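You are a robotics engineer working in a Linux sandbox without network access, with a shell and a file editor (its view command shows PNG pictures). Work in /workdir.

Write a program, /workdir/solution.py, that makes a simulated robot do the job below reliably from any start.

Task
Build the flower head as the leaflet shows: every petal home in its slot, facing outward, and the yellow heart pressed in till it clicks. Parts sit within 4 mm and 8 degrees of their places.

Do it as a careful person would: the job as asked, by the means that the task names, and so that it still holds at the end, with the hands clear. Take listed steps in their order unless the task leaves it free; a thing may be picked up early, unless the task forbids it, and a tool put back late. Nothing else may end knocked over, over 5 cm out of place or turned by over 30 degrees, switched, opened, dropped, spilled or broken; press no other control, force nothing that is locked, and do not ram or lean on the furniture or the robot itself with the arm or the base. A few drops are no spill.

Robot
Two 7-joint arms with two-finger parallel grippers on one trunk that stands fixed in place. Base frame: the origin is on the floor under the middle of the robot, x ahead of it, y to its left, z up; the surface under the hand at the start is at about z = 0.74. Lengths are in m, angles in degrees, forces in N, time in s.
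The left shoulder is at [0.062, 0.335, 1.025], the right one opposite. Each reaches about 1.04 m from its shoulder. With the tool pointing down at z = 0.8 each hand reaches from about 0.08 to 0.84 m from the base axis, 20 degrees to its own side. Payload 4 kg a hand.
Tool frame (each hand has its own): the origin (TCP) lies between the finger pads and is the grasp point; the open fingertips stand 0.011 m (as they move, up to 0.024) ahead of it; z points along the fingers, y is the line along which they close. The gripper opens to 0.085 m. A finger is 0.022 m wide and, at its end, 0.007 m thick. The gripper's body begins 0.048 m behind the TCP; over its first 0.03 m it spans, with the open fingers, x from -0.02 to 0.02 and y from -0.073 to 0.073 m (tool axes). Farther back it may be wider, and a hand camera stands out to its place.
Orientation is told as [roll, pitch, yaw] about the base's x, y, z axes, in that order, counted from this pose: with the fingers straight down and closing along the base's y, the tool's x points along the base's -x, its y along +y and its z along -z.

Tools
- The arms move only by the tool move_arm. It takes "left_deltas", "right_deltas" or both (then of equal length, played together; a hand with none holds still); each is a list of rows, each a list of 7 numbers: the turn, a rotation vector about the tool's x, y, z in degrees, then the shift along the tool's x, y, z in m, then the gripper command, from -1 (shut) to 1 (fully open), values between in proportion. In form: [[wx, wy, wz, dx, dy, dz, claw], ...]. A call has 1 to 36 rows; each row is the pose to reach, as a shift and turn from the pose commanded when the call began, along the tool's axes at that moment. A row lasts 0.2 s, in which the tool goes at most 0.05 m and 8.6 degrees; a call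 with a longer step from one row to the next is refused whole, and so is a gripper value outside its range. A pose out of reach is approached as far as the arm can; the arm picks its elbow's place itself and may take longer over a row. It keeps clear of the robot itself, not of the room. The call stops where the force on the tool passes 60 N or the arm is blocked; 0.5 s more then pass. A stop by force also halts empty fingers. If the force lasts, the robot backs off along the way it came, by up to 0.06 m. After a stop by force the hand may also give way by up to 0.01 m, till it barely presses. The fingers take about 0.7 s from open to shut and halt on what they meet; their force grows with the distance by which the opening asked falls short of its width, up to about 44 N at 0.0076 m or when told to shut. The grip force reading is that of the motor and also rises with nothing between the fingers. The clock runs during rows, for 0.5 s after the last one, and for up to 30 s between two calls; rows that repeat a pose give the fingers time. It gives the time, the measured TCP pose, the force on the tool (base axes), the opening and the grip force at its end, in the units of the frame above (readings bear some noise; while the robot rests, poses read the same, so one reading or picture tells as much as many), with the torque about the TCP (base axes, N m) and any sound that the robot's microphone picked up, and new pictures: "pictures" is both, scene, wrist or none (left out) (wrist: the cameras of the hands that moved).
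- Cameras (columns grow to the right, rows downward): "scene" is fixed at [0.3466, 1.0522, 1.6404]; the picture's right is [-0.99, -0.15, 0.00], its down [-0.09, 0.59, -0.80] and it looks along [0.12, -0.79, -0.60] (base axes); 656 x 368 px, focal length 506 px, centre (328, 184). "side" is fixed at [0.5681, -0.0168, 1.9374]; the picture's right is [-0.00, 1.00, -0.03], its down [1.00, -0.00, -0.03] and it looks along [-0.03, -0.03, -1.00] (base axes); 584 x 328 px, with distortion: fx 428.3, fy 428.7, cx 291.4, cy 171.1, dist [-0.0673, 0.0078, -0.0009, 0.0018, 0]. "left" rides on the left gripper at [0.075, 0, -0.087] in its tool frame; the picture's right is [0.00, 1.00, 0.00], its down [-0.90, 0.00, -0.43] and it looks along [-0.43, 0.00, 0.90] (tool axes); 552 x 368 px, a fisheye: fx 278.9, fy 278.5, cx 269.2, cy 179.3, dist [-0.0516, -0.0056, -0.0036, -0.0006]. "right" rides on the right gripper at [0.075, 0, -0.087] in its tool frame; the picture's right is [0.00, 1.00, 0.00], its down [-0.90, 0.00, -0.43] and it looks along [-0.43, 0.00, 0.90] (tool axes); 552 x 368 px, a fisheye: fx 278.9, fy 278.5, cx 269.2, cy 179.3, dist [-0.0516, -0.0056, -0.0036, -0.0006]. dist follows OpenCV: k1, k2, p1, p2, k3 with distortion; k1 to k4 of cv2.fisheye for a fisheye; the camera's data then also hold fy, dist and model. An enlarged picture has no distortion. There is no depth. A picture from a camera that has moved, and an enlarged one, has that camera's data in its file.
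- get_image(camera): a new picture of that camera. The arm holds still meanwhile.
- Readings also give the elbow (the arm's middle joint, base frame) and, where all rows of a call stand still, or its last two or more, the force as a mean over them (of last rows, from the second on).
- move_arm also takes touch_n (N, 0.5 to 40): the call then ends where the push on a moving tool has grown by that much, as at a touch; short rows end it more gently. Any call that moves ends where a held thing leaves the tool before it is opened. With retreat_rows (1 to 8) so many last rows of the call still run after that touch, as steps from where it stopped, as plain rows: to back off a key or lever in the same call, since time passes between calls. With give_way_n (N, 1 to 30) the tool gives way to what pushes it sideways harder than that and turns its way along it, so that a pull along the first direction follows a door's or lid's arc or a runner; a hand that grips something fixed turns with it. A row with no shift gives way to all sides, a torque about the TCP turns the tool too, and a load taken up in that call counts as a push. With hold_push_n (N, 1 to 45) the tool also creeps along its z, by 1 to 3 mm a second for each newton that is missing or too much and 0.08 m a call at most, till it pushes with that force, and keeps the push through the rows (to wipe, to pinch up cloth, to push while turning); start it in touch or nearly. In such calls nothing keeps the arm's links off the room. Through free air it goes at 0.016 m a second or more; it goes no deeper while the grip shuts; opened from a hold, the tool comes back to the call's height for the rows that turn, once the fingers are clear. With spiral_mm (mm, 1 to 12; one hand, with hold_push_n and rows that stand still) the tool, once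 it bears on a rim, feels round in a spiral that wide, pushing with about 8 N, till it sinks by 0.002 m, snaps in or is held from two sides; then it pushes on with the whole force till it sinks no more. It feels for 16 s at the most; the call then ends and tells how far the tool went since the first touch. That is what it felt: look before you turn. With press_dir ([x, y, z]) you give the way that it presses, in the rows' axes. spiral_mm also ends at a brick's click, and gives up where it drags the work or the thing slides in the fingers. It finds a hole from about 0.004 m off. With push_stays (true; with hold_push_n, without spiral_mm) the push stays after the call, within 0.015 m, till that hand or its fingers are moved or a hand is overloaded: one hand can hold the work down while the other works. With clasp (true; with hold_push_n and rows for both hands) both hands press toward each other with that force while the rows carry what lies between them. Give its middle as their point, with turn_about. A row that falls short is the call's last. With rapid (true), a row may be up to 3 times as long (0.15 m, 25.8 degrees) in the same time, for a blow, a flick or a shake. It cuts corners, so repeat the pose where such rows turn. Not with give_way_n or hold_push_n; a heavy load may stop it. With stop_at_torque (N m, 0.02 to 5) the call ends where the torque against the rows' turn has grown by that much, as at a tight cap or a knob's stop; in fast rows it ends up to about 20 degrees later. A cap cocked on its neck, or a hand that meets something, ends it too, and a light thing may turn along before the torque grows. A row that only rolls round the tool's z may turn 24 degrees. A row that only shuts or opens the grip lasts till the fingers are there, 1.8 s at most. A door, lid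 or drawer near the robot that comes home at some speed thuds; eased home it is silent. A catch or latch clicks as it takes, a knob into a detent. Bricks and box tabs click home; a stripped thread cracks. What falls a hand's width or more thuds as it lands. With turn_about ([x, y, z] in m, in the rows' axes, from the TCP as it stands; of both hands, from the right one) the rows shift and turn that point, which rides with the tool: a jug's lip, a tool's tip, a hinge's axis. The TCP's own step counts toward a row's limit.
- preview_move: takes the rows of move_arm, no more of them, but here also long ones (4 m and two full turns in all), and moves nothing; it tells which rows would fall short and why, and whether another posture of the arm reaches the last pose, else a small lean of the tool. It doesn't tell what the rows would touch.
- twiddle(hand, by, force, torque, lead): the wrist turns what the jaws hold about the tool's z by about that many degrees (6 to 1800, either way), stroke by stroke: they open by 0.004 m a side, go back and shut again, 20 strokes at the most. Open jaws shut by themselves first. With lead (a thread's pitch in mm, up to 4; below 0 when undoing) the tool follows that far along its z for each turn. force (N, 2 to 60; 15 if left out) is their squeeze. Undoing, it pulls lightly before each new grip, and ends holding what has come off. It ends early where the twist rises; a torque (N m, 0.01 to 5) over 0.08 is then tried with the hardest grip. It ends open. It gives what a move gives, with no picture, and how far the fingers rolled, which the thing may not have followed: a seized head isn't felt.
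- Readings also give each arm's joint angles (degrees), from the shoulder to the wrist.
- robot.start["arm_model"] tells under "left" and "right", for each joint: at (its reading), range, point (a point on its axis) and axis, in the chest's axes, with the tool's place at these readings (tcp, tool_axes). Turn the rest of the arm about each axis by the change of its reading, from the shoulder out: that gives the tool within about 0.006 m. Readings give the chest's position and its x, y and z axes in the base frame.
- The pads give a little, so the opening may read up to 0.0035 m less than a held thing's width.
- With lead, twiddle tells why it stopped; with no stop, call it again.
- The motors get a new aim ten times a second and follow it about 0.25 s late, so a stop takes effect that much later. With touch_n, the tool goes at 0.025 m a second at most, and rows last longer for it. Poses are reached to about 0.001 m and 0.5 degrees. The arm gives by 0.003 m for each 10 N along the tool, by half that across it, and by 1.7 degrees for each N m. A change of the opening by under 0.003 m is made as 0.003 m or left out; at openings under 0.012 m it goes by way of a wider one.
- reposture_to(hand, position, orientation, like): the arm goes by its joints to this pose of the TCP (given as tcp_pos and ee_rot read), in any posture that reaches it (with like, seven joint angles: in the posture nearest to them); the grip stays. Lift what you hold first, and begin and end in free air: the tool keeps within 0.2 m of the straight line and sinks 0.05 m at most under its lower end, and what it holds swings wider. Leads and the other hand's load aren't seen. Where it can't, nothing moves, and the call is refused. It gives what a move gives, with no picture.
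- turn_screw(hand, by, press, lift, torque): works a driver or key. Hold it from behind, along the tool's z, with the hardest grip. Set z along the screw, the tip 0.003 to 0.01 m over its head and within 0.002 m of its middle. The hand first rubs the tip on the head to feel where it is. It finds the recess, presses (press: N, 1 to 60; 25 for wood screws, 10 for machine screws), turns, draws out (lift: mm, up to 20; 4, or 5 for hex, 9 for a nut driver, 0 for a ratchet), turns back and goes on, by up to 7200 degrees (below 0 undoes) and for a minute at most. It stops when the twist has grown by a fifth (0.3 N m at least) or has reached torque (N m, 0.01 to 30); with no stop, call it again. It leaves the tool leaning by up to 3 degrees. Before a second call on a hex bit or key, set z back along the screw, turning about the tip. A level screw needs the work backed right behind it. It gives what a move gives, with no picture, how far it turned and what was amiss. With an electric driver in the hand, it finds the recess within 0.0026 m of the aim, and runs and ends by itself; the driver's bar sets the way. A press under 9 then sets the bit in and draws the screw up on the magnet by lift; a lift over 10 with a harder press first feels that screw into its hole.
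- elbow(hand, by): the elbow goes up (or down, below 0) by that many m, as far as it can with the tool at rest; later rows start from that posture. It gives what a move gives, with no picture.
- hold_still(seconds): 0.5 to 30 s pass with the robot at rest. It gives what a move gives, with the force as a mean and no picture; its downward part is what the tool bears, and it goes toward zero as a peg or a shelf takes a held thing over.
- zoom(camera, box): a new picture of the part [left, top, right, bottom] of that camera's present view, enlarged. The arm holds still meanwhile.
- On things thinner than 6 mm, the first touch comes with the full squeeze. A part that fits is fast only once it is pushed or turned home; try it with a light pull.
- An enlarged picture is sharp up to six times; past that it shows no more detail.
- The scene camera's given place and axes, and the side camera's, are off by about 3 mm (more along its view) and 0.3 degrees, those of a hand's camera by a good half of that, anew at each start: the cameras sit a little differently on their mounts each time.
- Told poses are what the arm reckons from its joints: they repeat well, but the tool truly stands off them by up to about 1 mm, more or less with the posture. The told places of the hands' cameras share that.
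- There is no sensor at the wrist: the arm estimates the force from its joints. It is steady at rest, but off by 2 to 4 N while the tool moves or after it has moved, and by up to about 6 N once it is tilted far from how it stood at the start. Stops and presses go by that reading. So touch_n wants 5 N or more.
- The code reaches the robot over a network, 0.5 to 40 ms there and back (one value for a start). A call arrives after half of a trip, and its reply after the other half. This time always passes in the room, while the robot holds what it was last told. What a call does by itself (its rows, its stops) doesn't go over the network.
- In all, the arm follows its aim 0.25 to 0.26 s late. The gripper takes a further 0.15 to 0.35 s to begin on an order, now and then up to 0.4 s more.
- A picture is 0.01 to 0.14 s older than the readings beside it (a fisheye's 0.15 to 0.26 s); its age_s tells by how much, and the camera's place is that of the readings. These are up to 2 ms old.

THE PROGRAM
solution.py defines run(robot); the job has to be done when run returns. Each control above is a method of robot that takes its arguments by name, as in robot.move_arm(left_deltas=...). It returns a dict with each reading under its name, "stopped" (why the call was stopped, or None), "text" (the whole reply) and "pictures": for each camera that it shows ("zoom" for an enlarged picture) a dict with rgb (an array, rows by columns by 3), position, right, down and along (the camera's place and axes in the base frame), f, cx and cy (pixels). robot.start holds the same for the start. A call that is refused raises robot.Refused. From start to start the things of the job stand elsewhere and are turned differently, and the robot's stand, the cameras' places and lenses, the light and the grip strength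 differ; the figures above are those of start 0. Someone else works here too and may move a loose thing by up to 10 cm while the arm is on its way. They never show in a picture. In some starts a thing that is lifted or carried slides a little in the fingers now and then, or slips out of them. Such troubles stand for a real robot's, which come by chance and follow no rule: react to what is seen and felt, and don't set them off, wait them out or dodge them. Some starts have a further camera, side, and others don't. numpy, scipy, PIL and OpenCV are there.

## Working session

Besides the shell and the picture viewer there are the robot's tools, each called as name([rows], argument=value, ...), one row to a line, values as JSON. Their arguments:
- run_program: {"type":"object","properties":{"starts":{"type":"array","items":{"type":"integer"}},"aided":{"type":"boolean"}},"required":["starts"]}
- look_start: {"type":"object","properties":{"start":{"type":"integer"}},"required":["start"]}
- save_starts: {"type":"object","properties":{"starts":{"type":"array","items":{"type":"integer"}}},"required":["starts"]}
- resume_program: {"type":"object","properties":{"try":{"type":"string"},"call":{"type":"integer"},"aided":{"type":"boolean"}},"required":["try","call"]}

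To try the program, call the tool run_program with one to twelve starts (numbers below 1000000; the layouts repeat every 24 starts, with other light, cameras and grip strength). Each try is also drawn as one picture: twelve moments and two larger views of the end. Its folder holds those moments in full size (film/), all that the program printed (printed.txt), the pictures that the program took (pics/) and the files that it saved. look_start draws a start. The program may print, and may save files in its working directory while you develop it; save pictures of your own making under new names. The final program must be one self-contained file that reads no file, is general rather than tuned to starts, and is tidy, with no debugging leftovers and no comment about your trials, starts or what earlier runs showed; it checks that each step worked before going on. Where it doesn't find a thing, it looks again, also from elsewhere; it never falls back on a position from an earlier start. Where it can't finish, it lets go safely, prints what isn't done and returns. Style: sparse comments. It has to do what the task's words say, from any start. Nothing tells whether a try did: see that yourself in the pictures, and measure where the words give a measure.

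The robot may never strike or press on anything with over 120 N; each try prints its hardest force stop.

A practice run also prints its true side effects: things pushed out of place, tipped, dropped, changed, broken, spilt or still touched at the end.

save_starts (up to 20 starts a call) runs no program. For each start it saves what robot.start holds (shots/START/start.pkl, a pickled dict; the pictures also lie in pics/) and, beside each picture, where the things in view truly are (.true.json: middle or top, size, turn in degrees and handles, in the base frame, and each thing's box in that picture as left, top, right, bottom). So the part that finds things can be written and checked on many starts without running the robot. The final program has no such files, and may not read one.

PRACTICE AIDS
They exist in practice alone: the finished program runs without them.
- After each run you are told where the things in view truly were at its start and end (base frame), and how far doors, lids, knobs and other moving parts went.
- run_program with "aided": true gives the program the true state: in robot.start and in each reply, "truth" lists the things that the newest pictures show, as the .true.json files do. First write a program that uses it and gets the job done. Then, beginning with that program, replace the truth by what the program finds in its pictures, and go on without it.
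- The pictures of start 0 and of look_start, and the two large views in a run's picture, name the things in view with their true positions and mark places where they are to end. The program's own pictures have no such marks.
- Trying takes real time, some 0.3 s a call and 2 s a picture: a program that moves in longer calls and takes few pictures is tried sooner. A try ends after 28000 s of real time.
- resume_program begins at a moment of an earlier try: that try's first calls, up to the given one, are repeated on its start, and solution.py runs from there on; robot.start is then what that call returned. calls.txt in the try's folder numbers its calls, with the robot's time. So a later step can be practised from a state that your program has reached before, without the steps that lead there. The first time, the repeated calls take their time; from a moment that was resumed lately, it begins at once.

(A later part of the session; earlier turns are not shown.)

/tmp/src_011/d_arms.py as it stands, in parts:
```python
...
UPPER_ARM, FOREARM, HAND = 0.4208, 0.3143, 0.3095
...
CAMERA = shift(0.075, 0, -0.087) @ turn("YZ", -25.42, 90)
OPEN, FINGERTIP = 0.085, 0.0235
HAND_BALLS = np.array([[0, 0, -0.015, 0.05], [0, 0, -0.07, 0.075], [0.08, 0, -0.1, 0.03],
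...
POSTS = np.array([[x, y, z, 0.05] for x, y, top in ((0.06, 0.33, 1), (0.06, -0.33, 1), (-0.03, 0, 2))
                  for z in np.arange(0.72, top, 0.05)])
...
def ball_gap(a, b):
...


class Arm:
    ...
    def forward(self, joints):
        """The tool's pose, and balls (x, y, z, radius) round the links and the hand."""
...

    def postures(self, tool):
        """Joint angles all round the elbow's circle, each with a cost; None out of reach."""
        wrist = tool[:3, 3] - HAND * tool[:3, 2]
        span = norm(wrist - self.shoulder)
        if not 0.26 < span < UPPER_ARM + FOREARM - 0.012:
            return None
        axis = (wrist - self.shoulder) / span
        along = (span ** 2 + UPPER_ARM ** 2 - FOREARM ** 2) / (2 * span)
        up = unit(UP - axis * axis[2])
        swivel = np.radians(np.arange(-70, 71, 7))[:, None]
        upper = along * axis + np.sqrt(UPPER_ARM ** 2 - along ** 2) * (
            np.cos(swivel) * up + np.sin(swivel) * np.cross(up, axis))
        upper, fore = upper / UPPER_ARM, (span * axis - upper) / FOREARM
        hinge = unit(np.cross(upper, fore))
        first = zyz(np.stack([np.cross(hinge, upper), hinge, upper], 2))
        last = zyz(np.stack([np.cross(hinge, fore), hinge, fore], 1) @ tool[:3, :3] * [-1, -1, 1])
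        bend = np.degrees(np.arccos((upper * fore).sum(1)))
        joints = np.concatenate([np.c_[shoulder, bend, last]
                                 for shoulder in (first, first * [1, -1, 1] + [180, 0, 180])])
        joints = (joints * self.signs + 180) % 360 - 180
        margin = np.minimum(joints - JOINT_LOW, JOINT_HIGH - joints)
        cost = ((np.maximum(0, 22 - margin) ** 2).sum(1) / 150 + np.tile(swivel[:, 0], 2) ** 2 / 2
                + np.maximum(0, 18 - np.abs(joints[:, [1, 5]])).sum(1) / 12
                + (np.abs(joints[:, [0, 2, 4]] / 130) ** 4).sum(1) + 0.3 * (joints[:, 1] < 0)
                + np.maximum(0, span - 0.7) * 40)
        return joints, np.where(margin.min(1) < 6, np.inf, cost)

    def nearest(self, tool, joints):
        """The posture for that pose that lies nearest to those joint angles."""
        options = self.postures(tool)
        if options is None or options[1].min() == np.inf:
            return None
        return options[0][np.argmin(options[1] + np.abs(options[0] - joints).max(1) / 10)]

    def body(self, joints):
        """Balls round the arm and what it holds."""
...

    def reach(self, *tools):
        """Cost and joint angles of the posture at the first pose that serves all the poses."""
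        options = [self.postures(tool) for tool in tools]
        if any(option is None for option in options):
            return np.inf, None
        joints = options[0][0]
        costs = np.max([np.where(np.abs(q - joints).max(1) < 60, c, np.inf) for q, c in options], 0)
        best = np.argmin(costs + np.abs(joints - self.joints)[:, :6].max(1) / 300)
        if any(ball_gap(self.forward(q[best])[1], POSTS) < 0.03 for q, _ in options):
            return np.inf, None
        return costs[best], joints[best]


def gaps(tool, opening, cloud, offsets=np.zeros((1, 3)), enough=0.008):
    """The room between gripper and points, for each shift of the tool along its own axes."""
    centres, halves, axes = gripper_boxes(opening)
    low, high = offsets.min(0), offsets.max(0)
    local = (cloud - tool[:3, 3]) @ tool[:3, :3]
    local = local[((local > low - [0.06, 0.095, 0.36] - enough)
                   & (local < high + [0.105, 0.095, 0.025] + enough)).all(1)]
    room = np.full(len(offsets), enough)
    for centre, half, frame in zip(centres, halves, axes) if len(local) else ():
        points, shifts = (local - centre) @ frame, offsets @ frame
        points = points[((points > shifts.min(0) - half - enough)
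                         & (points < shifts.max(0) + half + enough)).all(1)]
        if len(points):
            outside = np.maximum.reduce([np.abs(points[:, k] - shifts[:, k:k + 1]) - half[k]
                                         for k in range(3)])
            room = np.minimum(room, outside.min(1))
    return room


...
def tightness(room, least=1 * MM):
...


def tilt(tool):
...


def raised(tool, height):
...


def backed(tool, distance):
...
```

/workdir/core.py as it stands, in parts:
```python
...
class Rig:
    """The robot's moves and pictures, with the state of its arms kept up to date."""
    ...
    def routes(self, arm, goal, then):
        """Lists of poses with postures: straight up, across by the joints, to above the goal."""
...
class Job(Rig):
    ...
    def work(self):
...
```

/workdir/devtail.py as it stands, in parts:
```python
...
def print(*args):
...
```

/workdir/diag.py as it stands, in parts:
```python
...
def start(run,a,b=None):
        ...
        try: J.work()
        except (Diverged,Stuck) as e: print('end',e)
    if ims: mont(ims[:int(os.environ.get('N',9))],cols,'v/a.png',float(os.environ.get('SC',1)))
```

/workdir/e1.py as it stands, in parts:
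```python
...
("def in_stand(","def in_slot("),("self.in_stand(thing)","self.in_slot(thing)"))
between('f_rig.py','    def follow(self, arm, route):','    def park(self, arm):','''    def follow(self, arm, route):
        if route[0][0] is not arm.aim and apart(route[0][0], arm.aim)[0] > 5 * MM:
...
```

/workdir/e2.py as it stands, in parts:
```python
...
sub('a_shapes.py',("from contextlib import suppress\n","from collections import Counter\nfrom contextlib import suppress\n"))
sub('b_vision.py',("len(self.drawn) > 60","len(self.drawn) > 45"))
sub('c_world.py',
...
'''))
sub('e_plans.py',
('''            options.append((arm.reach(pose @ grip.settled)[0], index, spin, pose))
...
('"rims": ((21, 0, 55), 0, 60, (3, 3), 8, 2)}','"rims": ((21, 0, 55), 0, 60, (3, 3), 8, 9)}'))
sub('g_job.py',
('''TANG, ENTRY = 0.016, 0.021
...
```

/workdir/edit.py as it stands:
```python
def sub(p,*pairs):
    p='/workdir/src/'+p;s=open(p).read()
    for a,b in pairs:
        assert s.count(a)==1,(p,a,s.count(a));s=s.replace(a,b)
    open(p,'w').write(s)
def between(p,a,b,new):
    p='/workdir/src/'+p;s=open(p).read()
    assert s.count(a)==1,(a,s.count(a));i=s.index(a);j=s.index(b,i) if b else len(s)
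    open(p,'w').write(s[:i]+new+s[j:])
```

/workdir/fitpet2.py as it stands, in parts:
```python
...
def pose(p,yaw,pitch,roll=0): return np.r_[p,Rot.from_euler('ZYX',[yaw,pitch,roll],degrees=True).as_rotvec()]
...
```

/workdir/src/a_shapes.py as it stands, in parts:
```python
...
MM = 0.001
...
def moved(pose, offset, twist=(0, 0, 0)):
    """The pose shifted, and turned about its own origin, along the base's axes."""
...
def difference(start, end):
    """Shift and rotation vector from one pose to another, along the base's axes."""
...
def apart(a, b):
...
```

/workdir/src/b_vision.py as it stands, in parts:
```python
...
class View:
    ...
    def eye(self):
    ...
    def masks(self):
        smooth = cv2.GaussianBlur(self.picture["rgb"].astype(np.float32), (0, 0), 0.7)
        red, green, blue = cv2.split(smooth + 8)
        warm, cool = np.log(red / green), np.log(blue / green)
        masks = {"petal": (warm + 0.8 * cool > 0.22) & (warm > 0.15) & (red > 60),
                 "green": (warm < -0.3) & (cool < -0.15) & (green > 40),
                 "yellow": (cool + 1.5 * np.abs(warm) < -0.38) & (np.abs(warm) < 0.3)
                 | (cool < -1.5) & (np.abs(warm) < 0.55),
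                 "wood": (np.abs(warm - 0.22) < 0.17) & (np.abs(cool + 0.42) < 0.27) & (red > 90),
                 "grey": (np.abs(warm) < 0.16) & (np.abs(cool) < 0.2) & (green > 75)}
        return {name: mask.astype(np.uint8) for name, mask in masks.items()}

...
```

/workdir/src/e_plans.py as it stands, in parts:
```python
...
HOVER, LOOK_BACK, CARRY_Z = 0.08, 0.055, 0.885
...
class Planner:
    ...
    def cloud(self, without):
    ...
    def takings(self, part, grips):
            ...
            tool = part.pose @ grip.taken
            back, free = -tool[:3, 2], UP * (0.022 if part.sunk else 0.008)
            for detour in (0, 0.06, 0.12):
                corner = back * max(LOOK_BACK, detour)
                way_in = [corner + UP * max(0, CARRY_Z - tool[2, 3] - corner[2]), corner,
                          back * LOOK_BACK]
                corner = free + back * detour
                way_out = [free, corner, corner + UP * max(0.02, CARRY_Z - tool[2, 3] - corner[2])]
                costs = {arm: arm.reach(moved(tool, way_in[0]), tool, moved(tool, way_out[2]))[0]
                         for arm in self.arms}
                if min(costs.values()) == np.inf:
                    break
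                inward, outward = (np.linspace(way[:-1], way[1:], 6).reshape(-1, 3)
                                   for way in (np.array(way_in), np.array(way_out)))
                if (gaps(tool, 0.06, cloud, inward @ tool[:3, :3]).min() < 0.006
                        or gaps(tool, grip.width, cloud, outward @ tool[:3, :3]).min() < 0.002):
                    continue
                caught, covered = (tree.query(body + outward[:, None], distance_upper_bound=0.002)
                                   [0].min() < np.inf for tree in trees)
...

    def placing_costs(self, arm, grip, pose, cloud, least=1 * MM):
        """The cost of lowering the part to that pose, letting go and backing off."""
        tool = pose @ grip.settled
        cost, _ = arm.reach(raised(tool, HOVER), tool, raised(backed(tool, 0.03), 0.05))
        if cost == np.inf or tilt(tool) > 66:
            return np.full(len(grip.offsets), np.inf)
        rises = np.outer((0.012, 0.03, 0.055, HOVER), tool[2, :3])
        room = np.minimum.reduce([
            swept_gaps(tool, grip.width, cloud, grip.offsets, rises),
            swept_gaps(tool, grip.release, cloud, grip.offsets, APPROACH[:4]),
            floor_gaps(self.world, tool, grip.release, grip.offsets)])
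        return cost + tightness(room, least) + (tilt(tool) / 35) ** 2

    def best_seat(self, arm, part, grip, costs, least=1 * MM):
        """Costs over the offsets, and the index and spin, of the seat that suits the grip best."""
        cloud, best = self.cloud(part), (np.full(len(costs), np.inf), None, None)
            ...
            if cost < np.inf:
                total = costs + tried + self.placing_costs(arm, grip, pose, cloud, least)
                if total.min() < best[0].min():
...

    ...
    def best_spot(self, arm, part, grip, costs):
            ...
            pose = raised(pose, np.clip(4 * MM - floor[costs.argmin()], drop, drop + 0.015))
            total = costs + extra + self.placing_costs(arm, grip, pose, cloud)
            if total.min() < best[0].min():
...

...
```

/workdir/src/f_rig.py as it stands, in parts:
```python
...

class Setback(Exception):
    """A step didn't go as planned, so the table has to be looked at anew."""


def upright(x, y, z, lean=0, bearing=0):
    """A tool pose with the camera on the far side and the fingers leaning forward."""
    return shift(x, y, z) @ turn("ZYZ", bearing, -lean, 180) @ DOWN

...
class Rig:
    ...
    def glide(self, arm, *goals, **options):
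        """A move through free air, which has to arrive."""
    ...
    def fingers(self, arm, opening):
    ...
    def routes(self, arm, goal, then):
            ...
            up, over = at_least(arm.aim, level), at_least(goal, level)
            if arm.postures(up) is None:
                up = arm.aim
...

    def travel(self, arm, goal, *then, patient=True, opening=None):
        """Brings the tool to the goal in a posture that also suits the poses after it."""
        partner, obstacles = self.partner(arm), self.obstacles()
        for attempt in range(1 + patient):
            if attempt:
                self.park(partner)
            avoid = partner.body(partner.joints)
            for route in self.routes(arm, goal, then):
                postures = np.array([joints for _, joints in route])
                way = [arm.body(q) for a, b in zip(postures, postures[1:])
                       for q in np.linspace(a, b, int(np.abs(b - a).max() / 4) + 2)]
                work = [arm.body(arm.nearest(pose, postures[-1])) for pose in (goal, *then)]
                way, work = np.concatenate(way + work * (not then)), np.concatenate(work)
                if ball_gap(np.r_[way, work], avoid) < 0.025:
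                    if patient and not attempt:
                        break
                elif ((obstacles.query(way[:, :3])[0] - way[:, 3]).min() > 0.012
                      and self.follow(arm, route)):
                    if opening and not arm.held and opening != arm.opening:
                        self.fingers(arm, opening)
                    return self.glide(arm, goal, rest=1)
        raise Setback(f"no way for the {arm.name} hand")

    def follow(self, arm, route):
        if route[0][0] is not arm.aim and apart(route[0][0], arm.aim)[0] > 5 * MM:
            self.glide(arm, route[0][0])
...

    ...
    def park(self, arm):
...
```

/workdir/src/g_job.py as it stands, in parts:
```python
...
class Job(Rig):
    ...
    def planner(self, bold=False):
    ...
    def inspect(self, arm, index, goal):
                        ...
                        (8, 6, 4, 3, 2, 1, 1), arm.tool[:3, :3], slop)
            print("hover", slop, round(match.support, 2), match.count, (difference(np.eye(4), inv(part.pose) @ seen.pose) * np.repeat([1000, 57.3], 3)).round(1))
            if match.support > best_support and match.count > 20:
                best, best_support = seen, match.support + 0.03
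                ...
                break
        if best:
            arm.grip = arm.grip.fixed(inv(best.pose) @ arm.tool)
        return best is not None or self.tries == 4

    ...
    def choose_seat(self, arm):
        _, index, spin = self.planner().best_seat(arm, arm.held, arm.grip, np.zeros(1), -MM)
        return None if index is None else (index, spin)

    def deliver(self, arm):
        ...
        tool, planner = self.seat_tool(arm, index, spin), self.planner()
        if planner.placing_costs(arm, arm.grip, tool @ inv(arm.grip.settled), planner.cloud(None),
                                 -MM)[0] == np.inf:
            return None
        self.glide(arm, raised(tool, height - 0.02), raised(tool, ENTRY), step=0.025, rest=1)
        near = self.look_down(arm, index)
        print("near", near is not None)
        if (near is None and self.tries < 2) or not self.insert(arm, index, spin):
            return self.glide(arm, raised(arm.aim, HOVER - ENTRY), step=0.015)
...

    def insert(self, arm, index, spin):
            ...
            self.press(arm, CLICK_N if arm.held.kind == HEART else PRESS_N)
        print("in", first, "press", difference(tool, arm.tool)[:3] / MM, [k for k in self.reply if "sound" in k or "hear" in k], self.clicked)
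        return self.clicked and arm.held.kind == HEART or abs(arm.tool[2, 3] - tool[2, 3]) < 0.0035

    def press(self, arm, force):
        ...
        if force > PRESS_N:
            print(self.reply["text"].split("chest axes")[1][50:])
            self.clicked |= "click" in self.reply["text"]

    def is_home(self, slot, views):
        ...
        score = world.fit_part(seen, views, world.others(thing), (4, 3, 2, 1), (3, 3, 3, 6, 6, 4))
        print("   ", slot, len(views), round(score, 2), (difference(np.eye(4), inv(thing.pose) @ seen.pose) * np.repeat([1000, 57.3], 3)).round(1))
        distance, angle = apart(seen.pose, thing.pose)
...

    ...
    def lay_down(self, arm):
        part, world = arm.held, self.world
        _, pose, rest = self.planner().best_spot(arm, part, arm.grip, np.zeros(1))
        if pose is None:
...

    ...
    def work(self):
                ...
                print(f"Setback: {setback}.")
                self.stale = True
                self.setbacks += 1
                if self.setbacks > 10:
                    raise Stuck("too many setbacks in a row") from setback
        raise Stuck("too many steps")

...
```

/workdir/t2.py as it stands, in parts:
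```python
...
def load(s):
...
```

View /workdir/v/a.png

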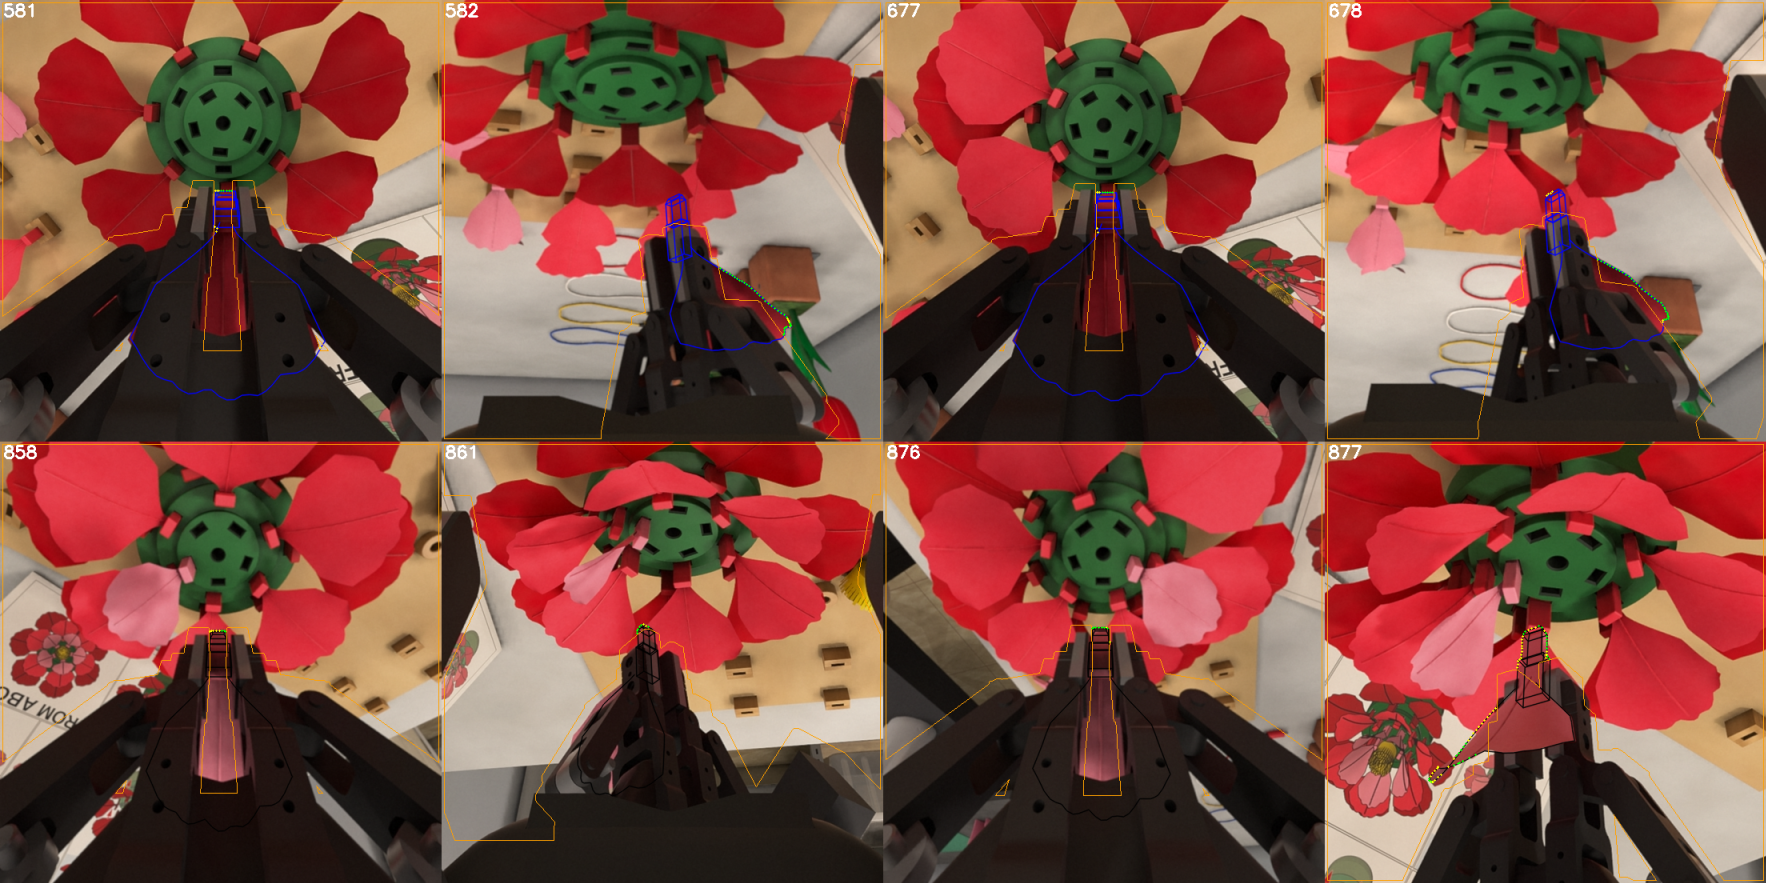

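```bash
cd /workdir && python3 - <<'EOF'
from edit import *
sub('d_arms.py',('''        if any(ball_gap(self.forward(q[best])[1], POSTS) < 0.03 for q, _ in options):
''','''        if costs[best] == np.inf or any(ball_gap(self.forward(q[best])[1], POSTS) < 0.03
                                        for q, _ in options):
'''))
EOF
sed -i 's/except (Diverged,Stuck) as e/except (Diverged,Exception) as e/' diag.py
cat > t17.py <<'EOF'
from diag import *
def why(J,arm,goal,*then):
    partner,obstacles=J.partner(arm),J.obstacles();avoid=partner.body(partner.joints)
    print('from',arm.aim[:3,3],arm.joints,'goal',goal[:3,3],'tilt',tilt(goal))
    for route in J.routes(arm,goal,then):
        postures=np.array([j for _,j in route])
        way=np.concatenate([arm.body(q) for a,b in zip(postures,postures[1:]) for q in np.linspace(a,b,int(np.abs(b-a).max()/4)+2)])
        d,i=obstacles.query(way[:,:3]);d=d-way[:,3];k=d.argmin()
        print(len(route),route[-1][0][2,3].round(2),postures[-1].round(),'partner %.3f'%ball_gap(way,avoid),'obst %.3f'%d[k],k/len(way),way[k],obstacles.data[i[k]])
if __name__=='__main__':
    t0=Rig.travel
    def travel(self,arm,goal,*then,**kw):
        try: return t0(self,arm,goal,*then,**kw)
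        except Setback:
            why(self,arm,goal,*then);raise
    Rig.travel=travel
    for span in sys.argv[2].split(','):
        a,b=map(int,span.split('-'));R,J=start(sys.argv[1],a,b+1)
        try: J.work()
        except Diverged as e: print('end',e)
EOF
python3 t17.py 014_start1 171-173,583-585;  python3 diag.py 014_start2 692-720 3 >/dev/null
```

```text
PICK right large petal True block -10 0 11 [7.5 0.  1.5] 2.3 True
from [ 0.429 -0.14   1.008] [ 43.   17.   57.2 118.4 -61.1  71.9 -55. ] goal [0.347 0.368 0.885] tilt 11.475234620362736
Setback: no way for the right hand.
end end
PICK right medium petal False block 45 4 5 [-7.5  0.   7.5] 6.3 False
from [ 0.564 -0.123  1.018] [  1.6  43.2  -0.2  62.1 -37.8  93.2 -62.6] goal [ 0.754 -0.261  0.878] tilt 4.707304298567177
2 0.88 [  4.  65.   0.  28.  -5.  87. -35.] partner 0.611 obst 0.010 0.8705882352941177 [ 0.736 -0.255  0.958  0.075] [ 0.779 -0.187  0.932]
2 0.88 [  4.  65.   0.  28.  -5.  87. -35.] partner 0.611 obst 0.010 0.8705882352941177 [ 0.736 -0.255  0.958  0.075] [ 0.779 -0.187  0.932]
2 0.88 [  4.  65.   0.  28.  -5.  87. -35.] partner 0.610 obst 0.011 0.9705882352941176 [ 0.754 -0.267  0.948  0.075] [ 0.779 -0.187  0.932]
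2 0.88 [  4.  65.   0.  28.  -5.  87. -35.] partner 0.617 obst 0.011 0.9754901960784313 [ 0.754 -0.267  0.948  0.075] [ 0.779 -0.187  0.932]
4 0.88 [  4.  65.   0.  28.  -5.  87. -35.] partner 0.611 obst 0.011 0.994232987312572 [ 0.754 -0.267  0.948  0.075] [ 0.779 -0.187  0.932]
4 0.88 [  4.  65.   0.  28.  -5.  87. -35.] partner 0.611 obst 0.011 0.9941176470588236 [ 0.754 -0.267  0.948  0.075] [ 0.779 -0.187  0.932]
4 0.88 [  4.  65.   0.  28.  -5.  87. -35.] partner 0.608 obst 0.011 0.9920508744038156 [ 0.754 -0.267  0.948  0.075] [ 0.779 -0.187  0.932]
4 0.88 [  4.  65.   0.  28.  -5.  87. -35.] partner 0.607 obst 0.011 0.9918300653594772 [ 0.754 -0.267  0.948  0.075] [ 0.779 -0.187  0.932]
Setback: no way for the right hand.
end end
```

View /workdir/v/a.png

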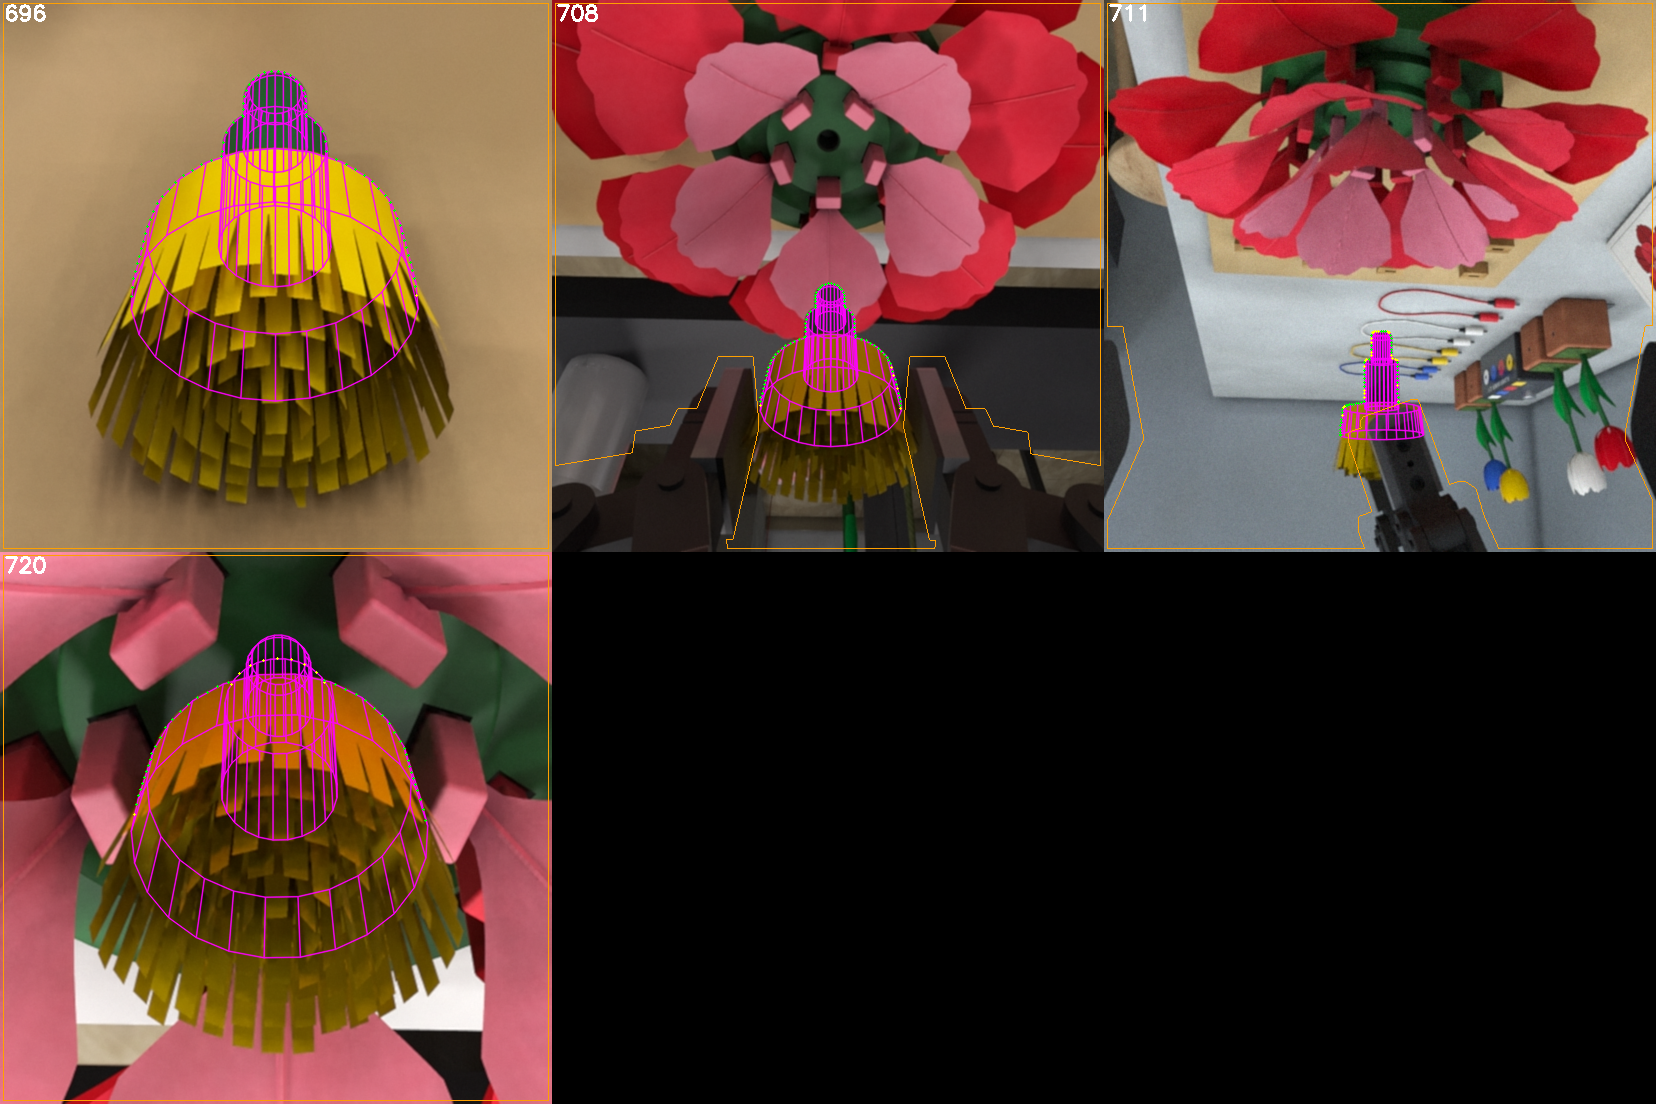

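```bash
cd /workdir && python3 - <<'EOF'
from edit import *
sub('b_vision.py',("(cool < -1.5) & (np.abs(warm) < 0.55)","(cool < -1.5) & (np.abs(warm - 0.2) < 0.65)"))
sub('d_arms.py',
('''    def postures(self, tool):
''','''    def postures(self, tool, care):
'''),
("if not 0.26 < span < UPPER_ARM + FOREARM - 0.012:","if not 0.26 < span < UPPER_ARM + FOREARM - 0.012 * care:"),
("np.where(margin.min(1) < 6, np.inf, cost)","np.where(margin.min(1) < 6 * care, np.inf, cost)"),
("        options = self.postures(tool)\n","        options = self.postures(tool, RUNNING)\n"),
("OPEN, FINGERTIP =","PLANNING, RUNNING = 1.2, 0.5  # how much margin is asked of a posture\nOPEN, FINGERTIP ="))
between('d_arms.py','    def reach(self, *tools):','def gaps(','''    def reach(self, *tools, care=RUNNING):
        """Cost and joint angles of the posture at the first pose that serves all the poses."""
        options = [self.postures(tool, care) for tool in tools]
        if any(option is None for option in options):
            return np.inf, None
        joints = options[0][0]
        costs = np.max([np.where(np.abs(q - joints).max(1) < 50 + 10 / care, c, np.inf)
                        for q, c in options], 0)
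        costs += 4 * max(0, -self.side * tools[0][1, 3] - 0.12)
        for best in np.argsort(costs + np.abs(joints - self.joints)[:, :6].max(1) / 300)[:5:2]:
            if costs[best] < np.inf and all(
                    ball_gap(self.forward(q[best])[1], POSTS) > 0.015 + 0.02 * care
                    for q, _ in options):
                return costs[best], joints[best]
        return np.inf, None


''')
sub('e_plans.py',
('''                costs = {arm: arm.reach(moved(tool, way_in[0]), tool, moved(tool, way_out[2]))[0]
                         for arm in self.arms}
''','''                costs = {arm: arm.reach(moved(tool, way_in[0]), tool, moved(tool, way_out[2]),
                                        care=PLANNING)[0] for arm in self.arms}
'''),
('''    def placing_costs(self, arm, grip, pose, cloud, least=1 * MM):
''','''    def placing_costs(self, arm, grip, pose, cloud):
'''),
('''        cost, _ = arm.reach(raised(tool, HOVER), tool, raised(backed(tool, 0.03), 0.05))
        if cost == np.inf or tilt(tool) > 66:
''','''        cost, _ = arm.reach(raised(tool, HOVER), tool, raised(backed(tool, 0.03), 0.06),
                            care=RUNNING if arm.held else PLANNING)
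        if cost == np.inf or tilt(tool) > (75 if arm.held else 66):
'''),
("return cost + tightness(room, least) + (tilt(tool) / 35) ** 2","return cost + tightness(room, -MM if arm.held else MM) + (tilt(tool) / 35) ** 2"),
("def best_seat(self, arm, part, grip, costs, least=1 * MM):","def best_seat(self, arm, part, grip, costs):"),
("self.placing_costs(arm, grip, pose, cloud, least)","self.placing_costs(arm, grip, pose, cloud)"))
sub('f_rig.py',
('''class Setback(Exception):
    """A step didn't go as planned, so the table has to be looked at anew."""
''','''class Setback(Exception):
    """A step didn't go as planned, so the table has to be looked at anew."""


class NoWay(Setback):
    """A hand can't get where it should; nothing on the table has changed."""
'''),
("if arm.postures(up) is None:","if arm.nearest(up, arm.joints) is None:"))
between('f_rig.py','    def travel(self','    def follow(self','''    def travel(self, arm, goal, *then, patient=True, opening=None):
        """Brings the tool to the goal in a posture that also suits the poses after it."""
        partner, obstacles = self.partner(arm), self.obstacles()
        for attempt in range(1 + patient):
            if attempt:
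                self.park(partner)
            avoid = partner.body(partner.joints)
            for route in self.routes(arm, goal, then):
                postures = np.array([joints for _, joints in route])
                ahead = [arm.nearest(pose, postures[-1]) for pose in (goal, *then)]
                postures = np.r_[postures, ahead[:1]]
                way = np.array([arm.body(q) for a, b in zip(postures, postures[1:])
                                for q in np.linspace(a, b, int(np.abs(b - a).max() / 4) + 2)])
                room = obstacles.query(way[..., :3])[0] - way[..., 3]
                needed = np.clip(room[[0, -1 if then else 0]].min(0) - 0.003, -0.01, 0.012)
                if ball_gap(np.concatenate([*way, *map(arm.body, ahead)]), avoid) < 0.025:
                    if patient and not attempt:
                        break
                elif (room > needed).all() and self.follow(arm, route):
                    if opening and not arm.held and opening != arm.opening:
                        self.fingers(arm, opening)
                    return self.glide(arm, goal, rest=1)
        raise NoWay(f"no way for the {arm.name} hand")

''')
sub('g_job.py',
("arm.grip, np.zeros(1), -MM)","arm.grip, np.zeros(1))"),
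('''        if planner.placing_costs(arm, arm.grip, tool @ inv(arm.grip.settled), planner.cloud(None),
                                 -MM)[0] == np.inf:
''','''        if planner.placing_costs(arm, arm.grip, tool @ inv(arm.grip.settled),
                                 planner.cloud(None))[0] == np.inf:
'''),
('''            print(self.reply["text"].split("chest axes")[1][50:])
            self.clicked |= "click" in self.reply["text"]
''','''            self.clicked |= any(sound in str(self.reply.get("heard")) for sound in ("snap", "click"))
'''),
('''[k for k in self.reply if "sound" in k or "hear" in k], self.clicked)''','''self.reply.get("heard", ""))'''),
('''                self.stale = True
                self.setbacks += 1
''','''                self.setbacks += 1
                self.stale |= not isinstance(setback, NoWay) or self.setbacks % 3 == 0
'''),
('''        print("near", near is not None)
''','''        if near is None: print("NEAR FAILED")
'''),
('''        print("   ", slot, len(views)''','''        if score < 0.8 or apart(seen.pose, thing.pose)[0] > 2 * MM: print("   ", slot, len(views)'''),
('''            print("hover", slop, round(match.support, 2), match.count, (difference(np.eye(4), inv(part.pose) @ seen.pose) * np.repeat([1000, 57.3], 3)).round(1))
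''',''),
('''        if best:
            arm.grip =''','''        print("hover", slop, round(best_support - 0.03, 2), match.count, best and (difference(np.eye(4), inv(part.pose) @ best.pose) * np.repeat([1000, 57.3], 3)).round(1))
        if best:
            arm.grip ='''))
EOF
./build.sh
cat > t18.py <<'EOF'
"""t18.py s kind x y : pictures of a part in the saved survey"""
from dev import *
s=int(sys.argv[1]);st,w=pickle.load(open(f'v/world{s}.pkl','rb'))
for t in w.loose:
    if not t.sunk:
        R=t.pose[:3,:3];e=Rotation.from_matrix(R).as_euler('ZXY',degrees=True)
        print(s,t.kind,(t.pose[:3,3]*1000).round(),'yaw,roll,pitch',e.round())
EOF
for s in 3 5 8 10; do python3 t18.py $s; done; ls v | head -50; ls runs/009_start3; cat t4.py | head -30
```

```text
3 3 [615. 125. 765.] yaw,roll,pitch [10. -2. 80.]
3 0 [805. 398. 754.] yaw,roll,pitch [-151.    8.   18.]
3 0 [541. 403. 753.] yaw,roll,pitch [172.   1.  31.]
3 1 [ 588. -513.  752.] yaw,roll,pitch [-96.   0.  47.]
3 2 [ 479. -276.  754.] yaw,roll,pitch [ 7. -6. 41.]
3 2 [ 584. -193.  759.] yaw,roll,pitch [-2. -0. 62.]
3 2 [ 506. -159.  757.] yaw,roll,pitch [-133.    0.   67.]
3 2 [ 696. -479.  757.] yaw,roll,pitch [-31.  -0.  68.]
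5 3 [301. 173. 764.] yaw,roll,pitch [-29.  -5.  81.]
5 0 [671. 441. 754.] yaw,roll,pitch [-61.  -2.  31.]
5 2 [ 346. -259.  761.] yaw,roll,pitch [56.  7. 52.]
5 2 [380. -90. 758.] yaw,roll,pitch [-177.    1.   65.]
5 2 [ 412. -452.  755.] yaw,roll,pitch [-94.   1.  67.]
5 2 [ 413. -196.  765.] yaw,roll,pitch [-11.   0.   3.]
8 3 [549. 219. 764.] yaw,roll,pitch [-171.   -2.   79.]
8 1 [ 759. -390.  752.] yaw,roll,pitch [56.  8. 47.]
8 2 [ 512. -391.  751.] yaw,roll,pitch [147.  -8.  57.]
8 2 [ 440. -288.  753.] yaw,roll,pitch [130.  -0. -91.]
10 3 [426. 185. 764.] yaw,roll,pitch [ 8.  0. 79.]
10 2 [ 543. -110.  759.] yaw,roll,pitch [-138.   22.   61.]
10 2 [608. 184. 758.] yaw,roll,pitch [45.  0. 62.]
10 2 [472. -21. 758.] yaw,roll,pitch [-76.   0.  62.]
10 2 [ 412. -221.  744.] yaw,roll,pitch [ 85.  -1. -90.]
10 2 [ 420. -341.  753.] yaw,roll,pitch [-180.    1.   85.]
a.png
b.png
cal0.pkl
cal1.pkl
cal2.pkl
fit_big.png
fit_med.png
fit_sm.png
o1.txt
o2.txt
stuck10.pkl
stuck3.pkl
stuck8.pkl
t5a.txt
t5b.txt
world0.pkl
world1.pkl
world10.pkl
world11.pkl
world2.pkl
world3.pkl
world4.pkl
world5.pkl
world6.pkl
world7.pkl
world8.pkl
world9.pkl
calls.txt
film
film.png
log.pkl
pics
printed.txt
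solution.py
from dev import *
ims=[]
for s in(1,2):
    st,V,mounts=load_survey(f'runs/008_start{s}/survey.pkl');hub,m=pickle.load(open(f'v/cal{s}.pkl','rb'))
    for h in m: mounts[h][:]=m[h]
    for n in('hub_left_0','hub_right_2'):
        v=V[n];h2=Thing(HUB,hub.pose);m=fit(h2,[v],[],(5,5,5,1,1,3),(3,2,1,1));print(s,n,m.support,difference(hub.pose,h2.pose)*([1000]*3+[57]*3))
        ims.append(overlay(v,[hub],2)[100:900,150:950])
mont(ims[:2],2,'v/a.png')
```

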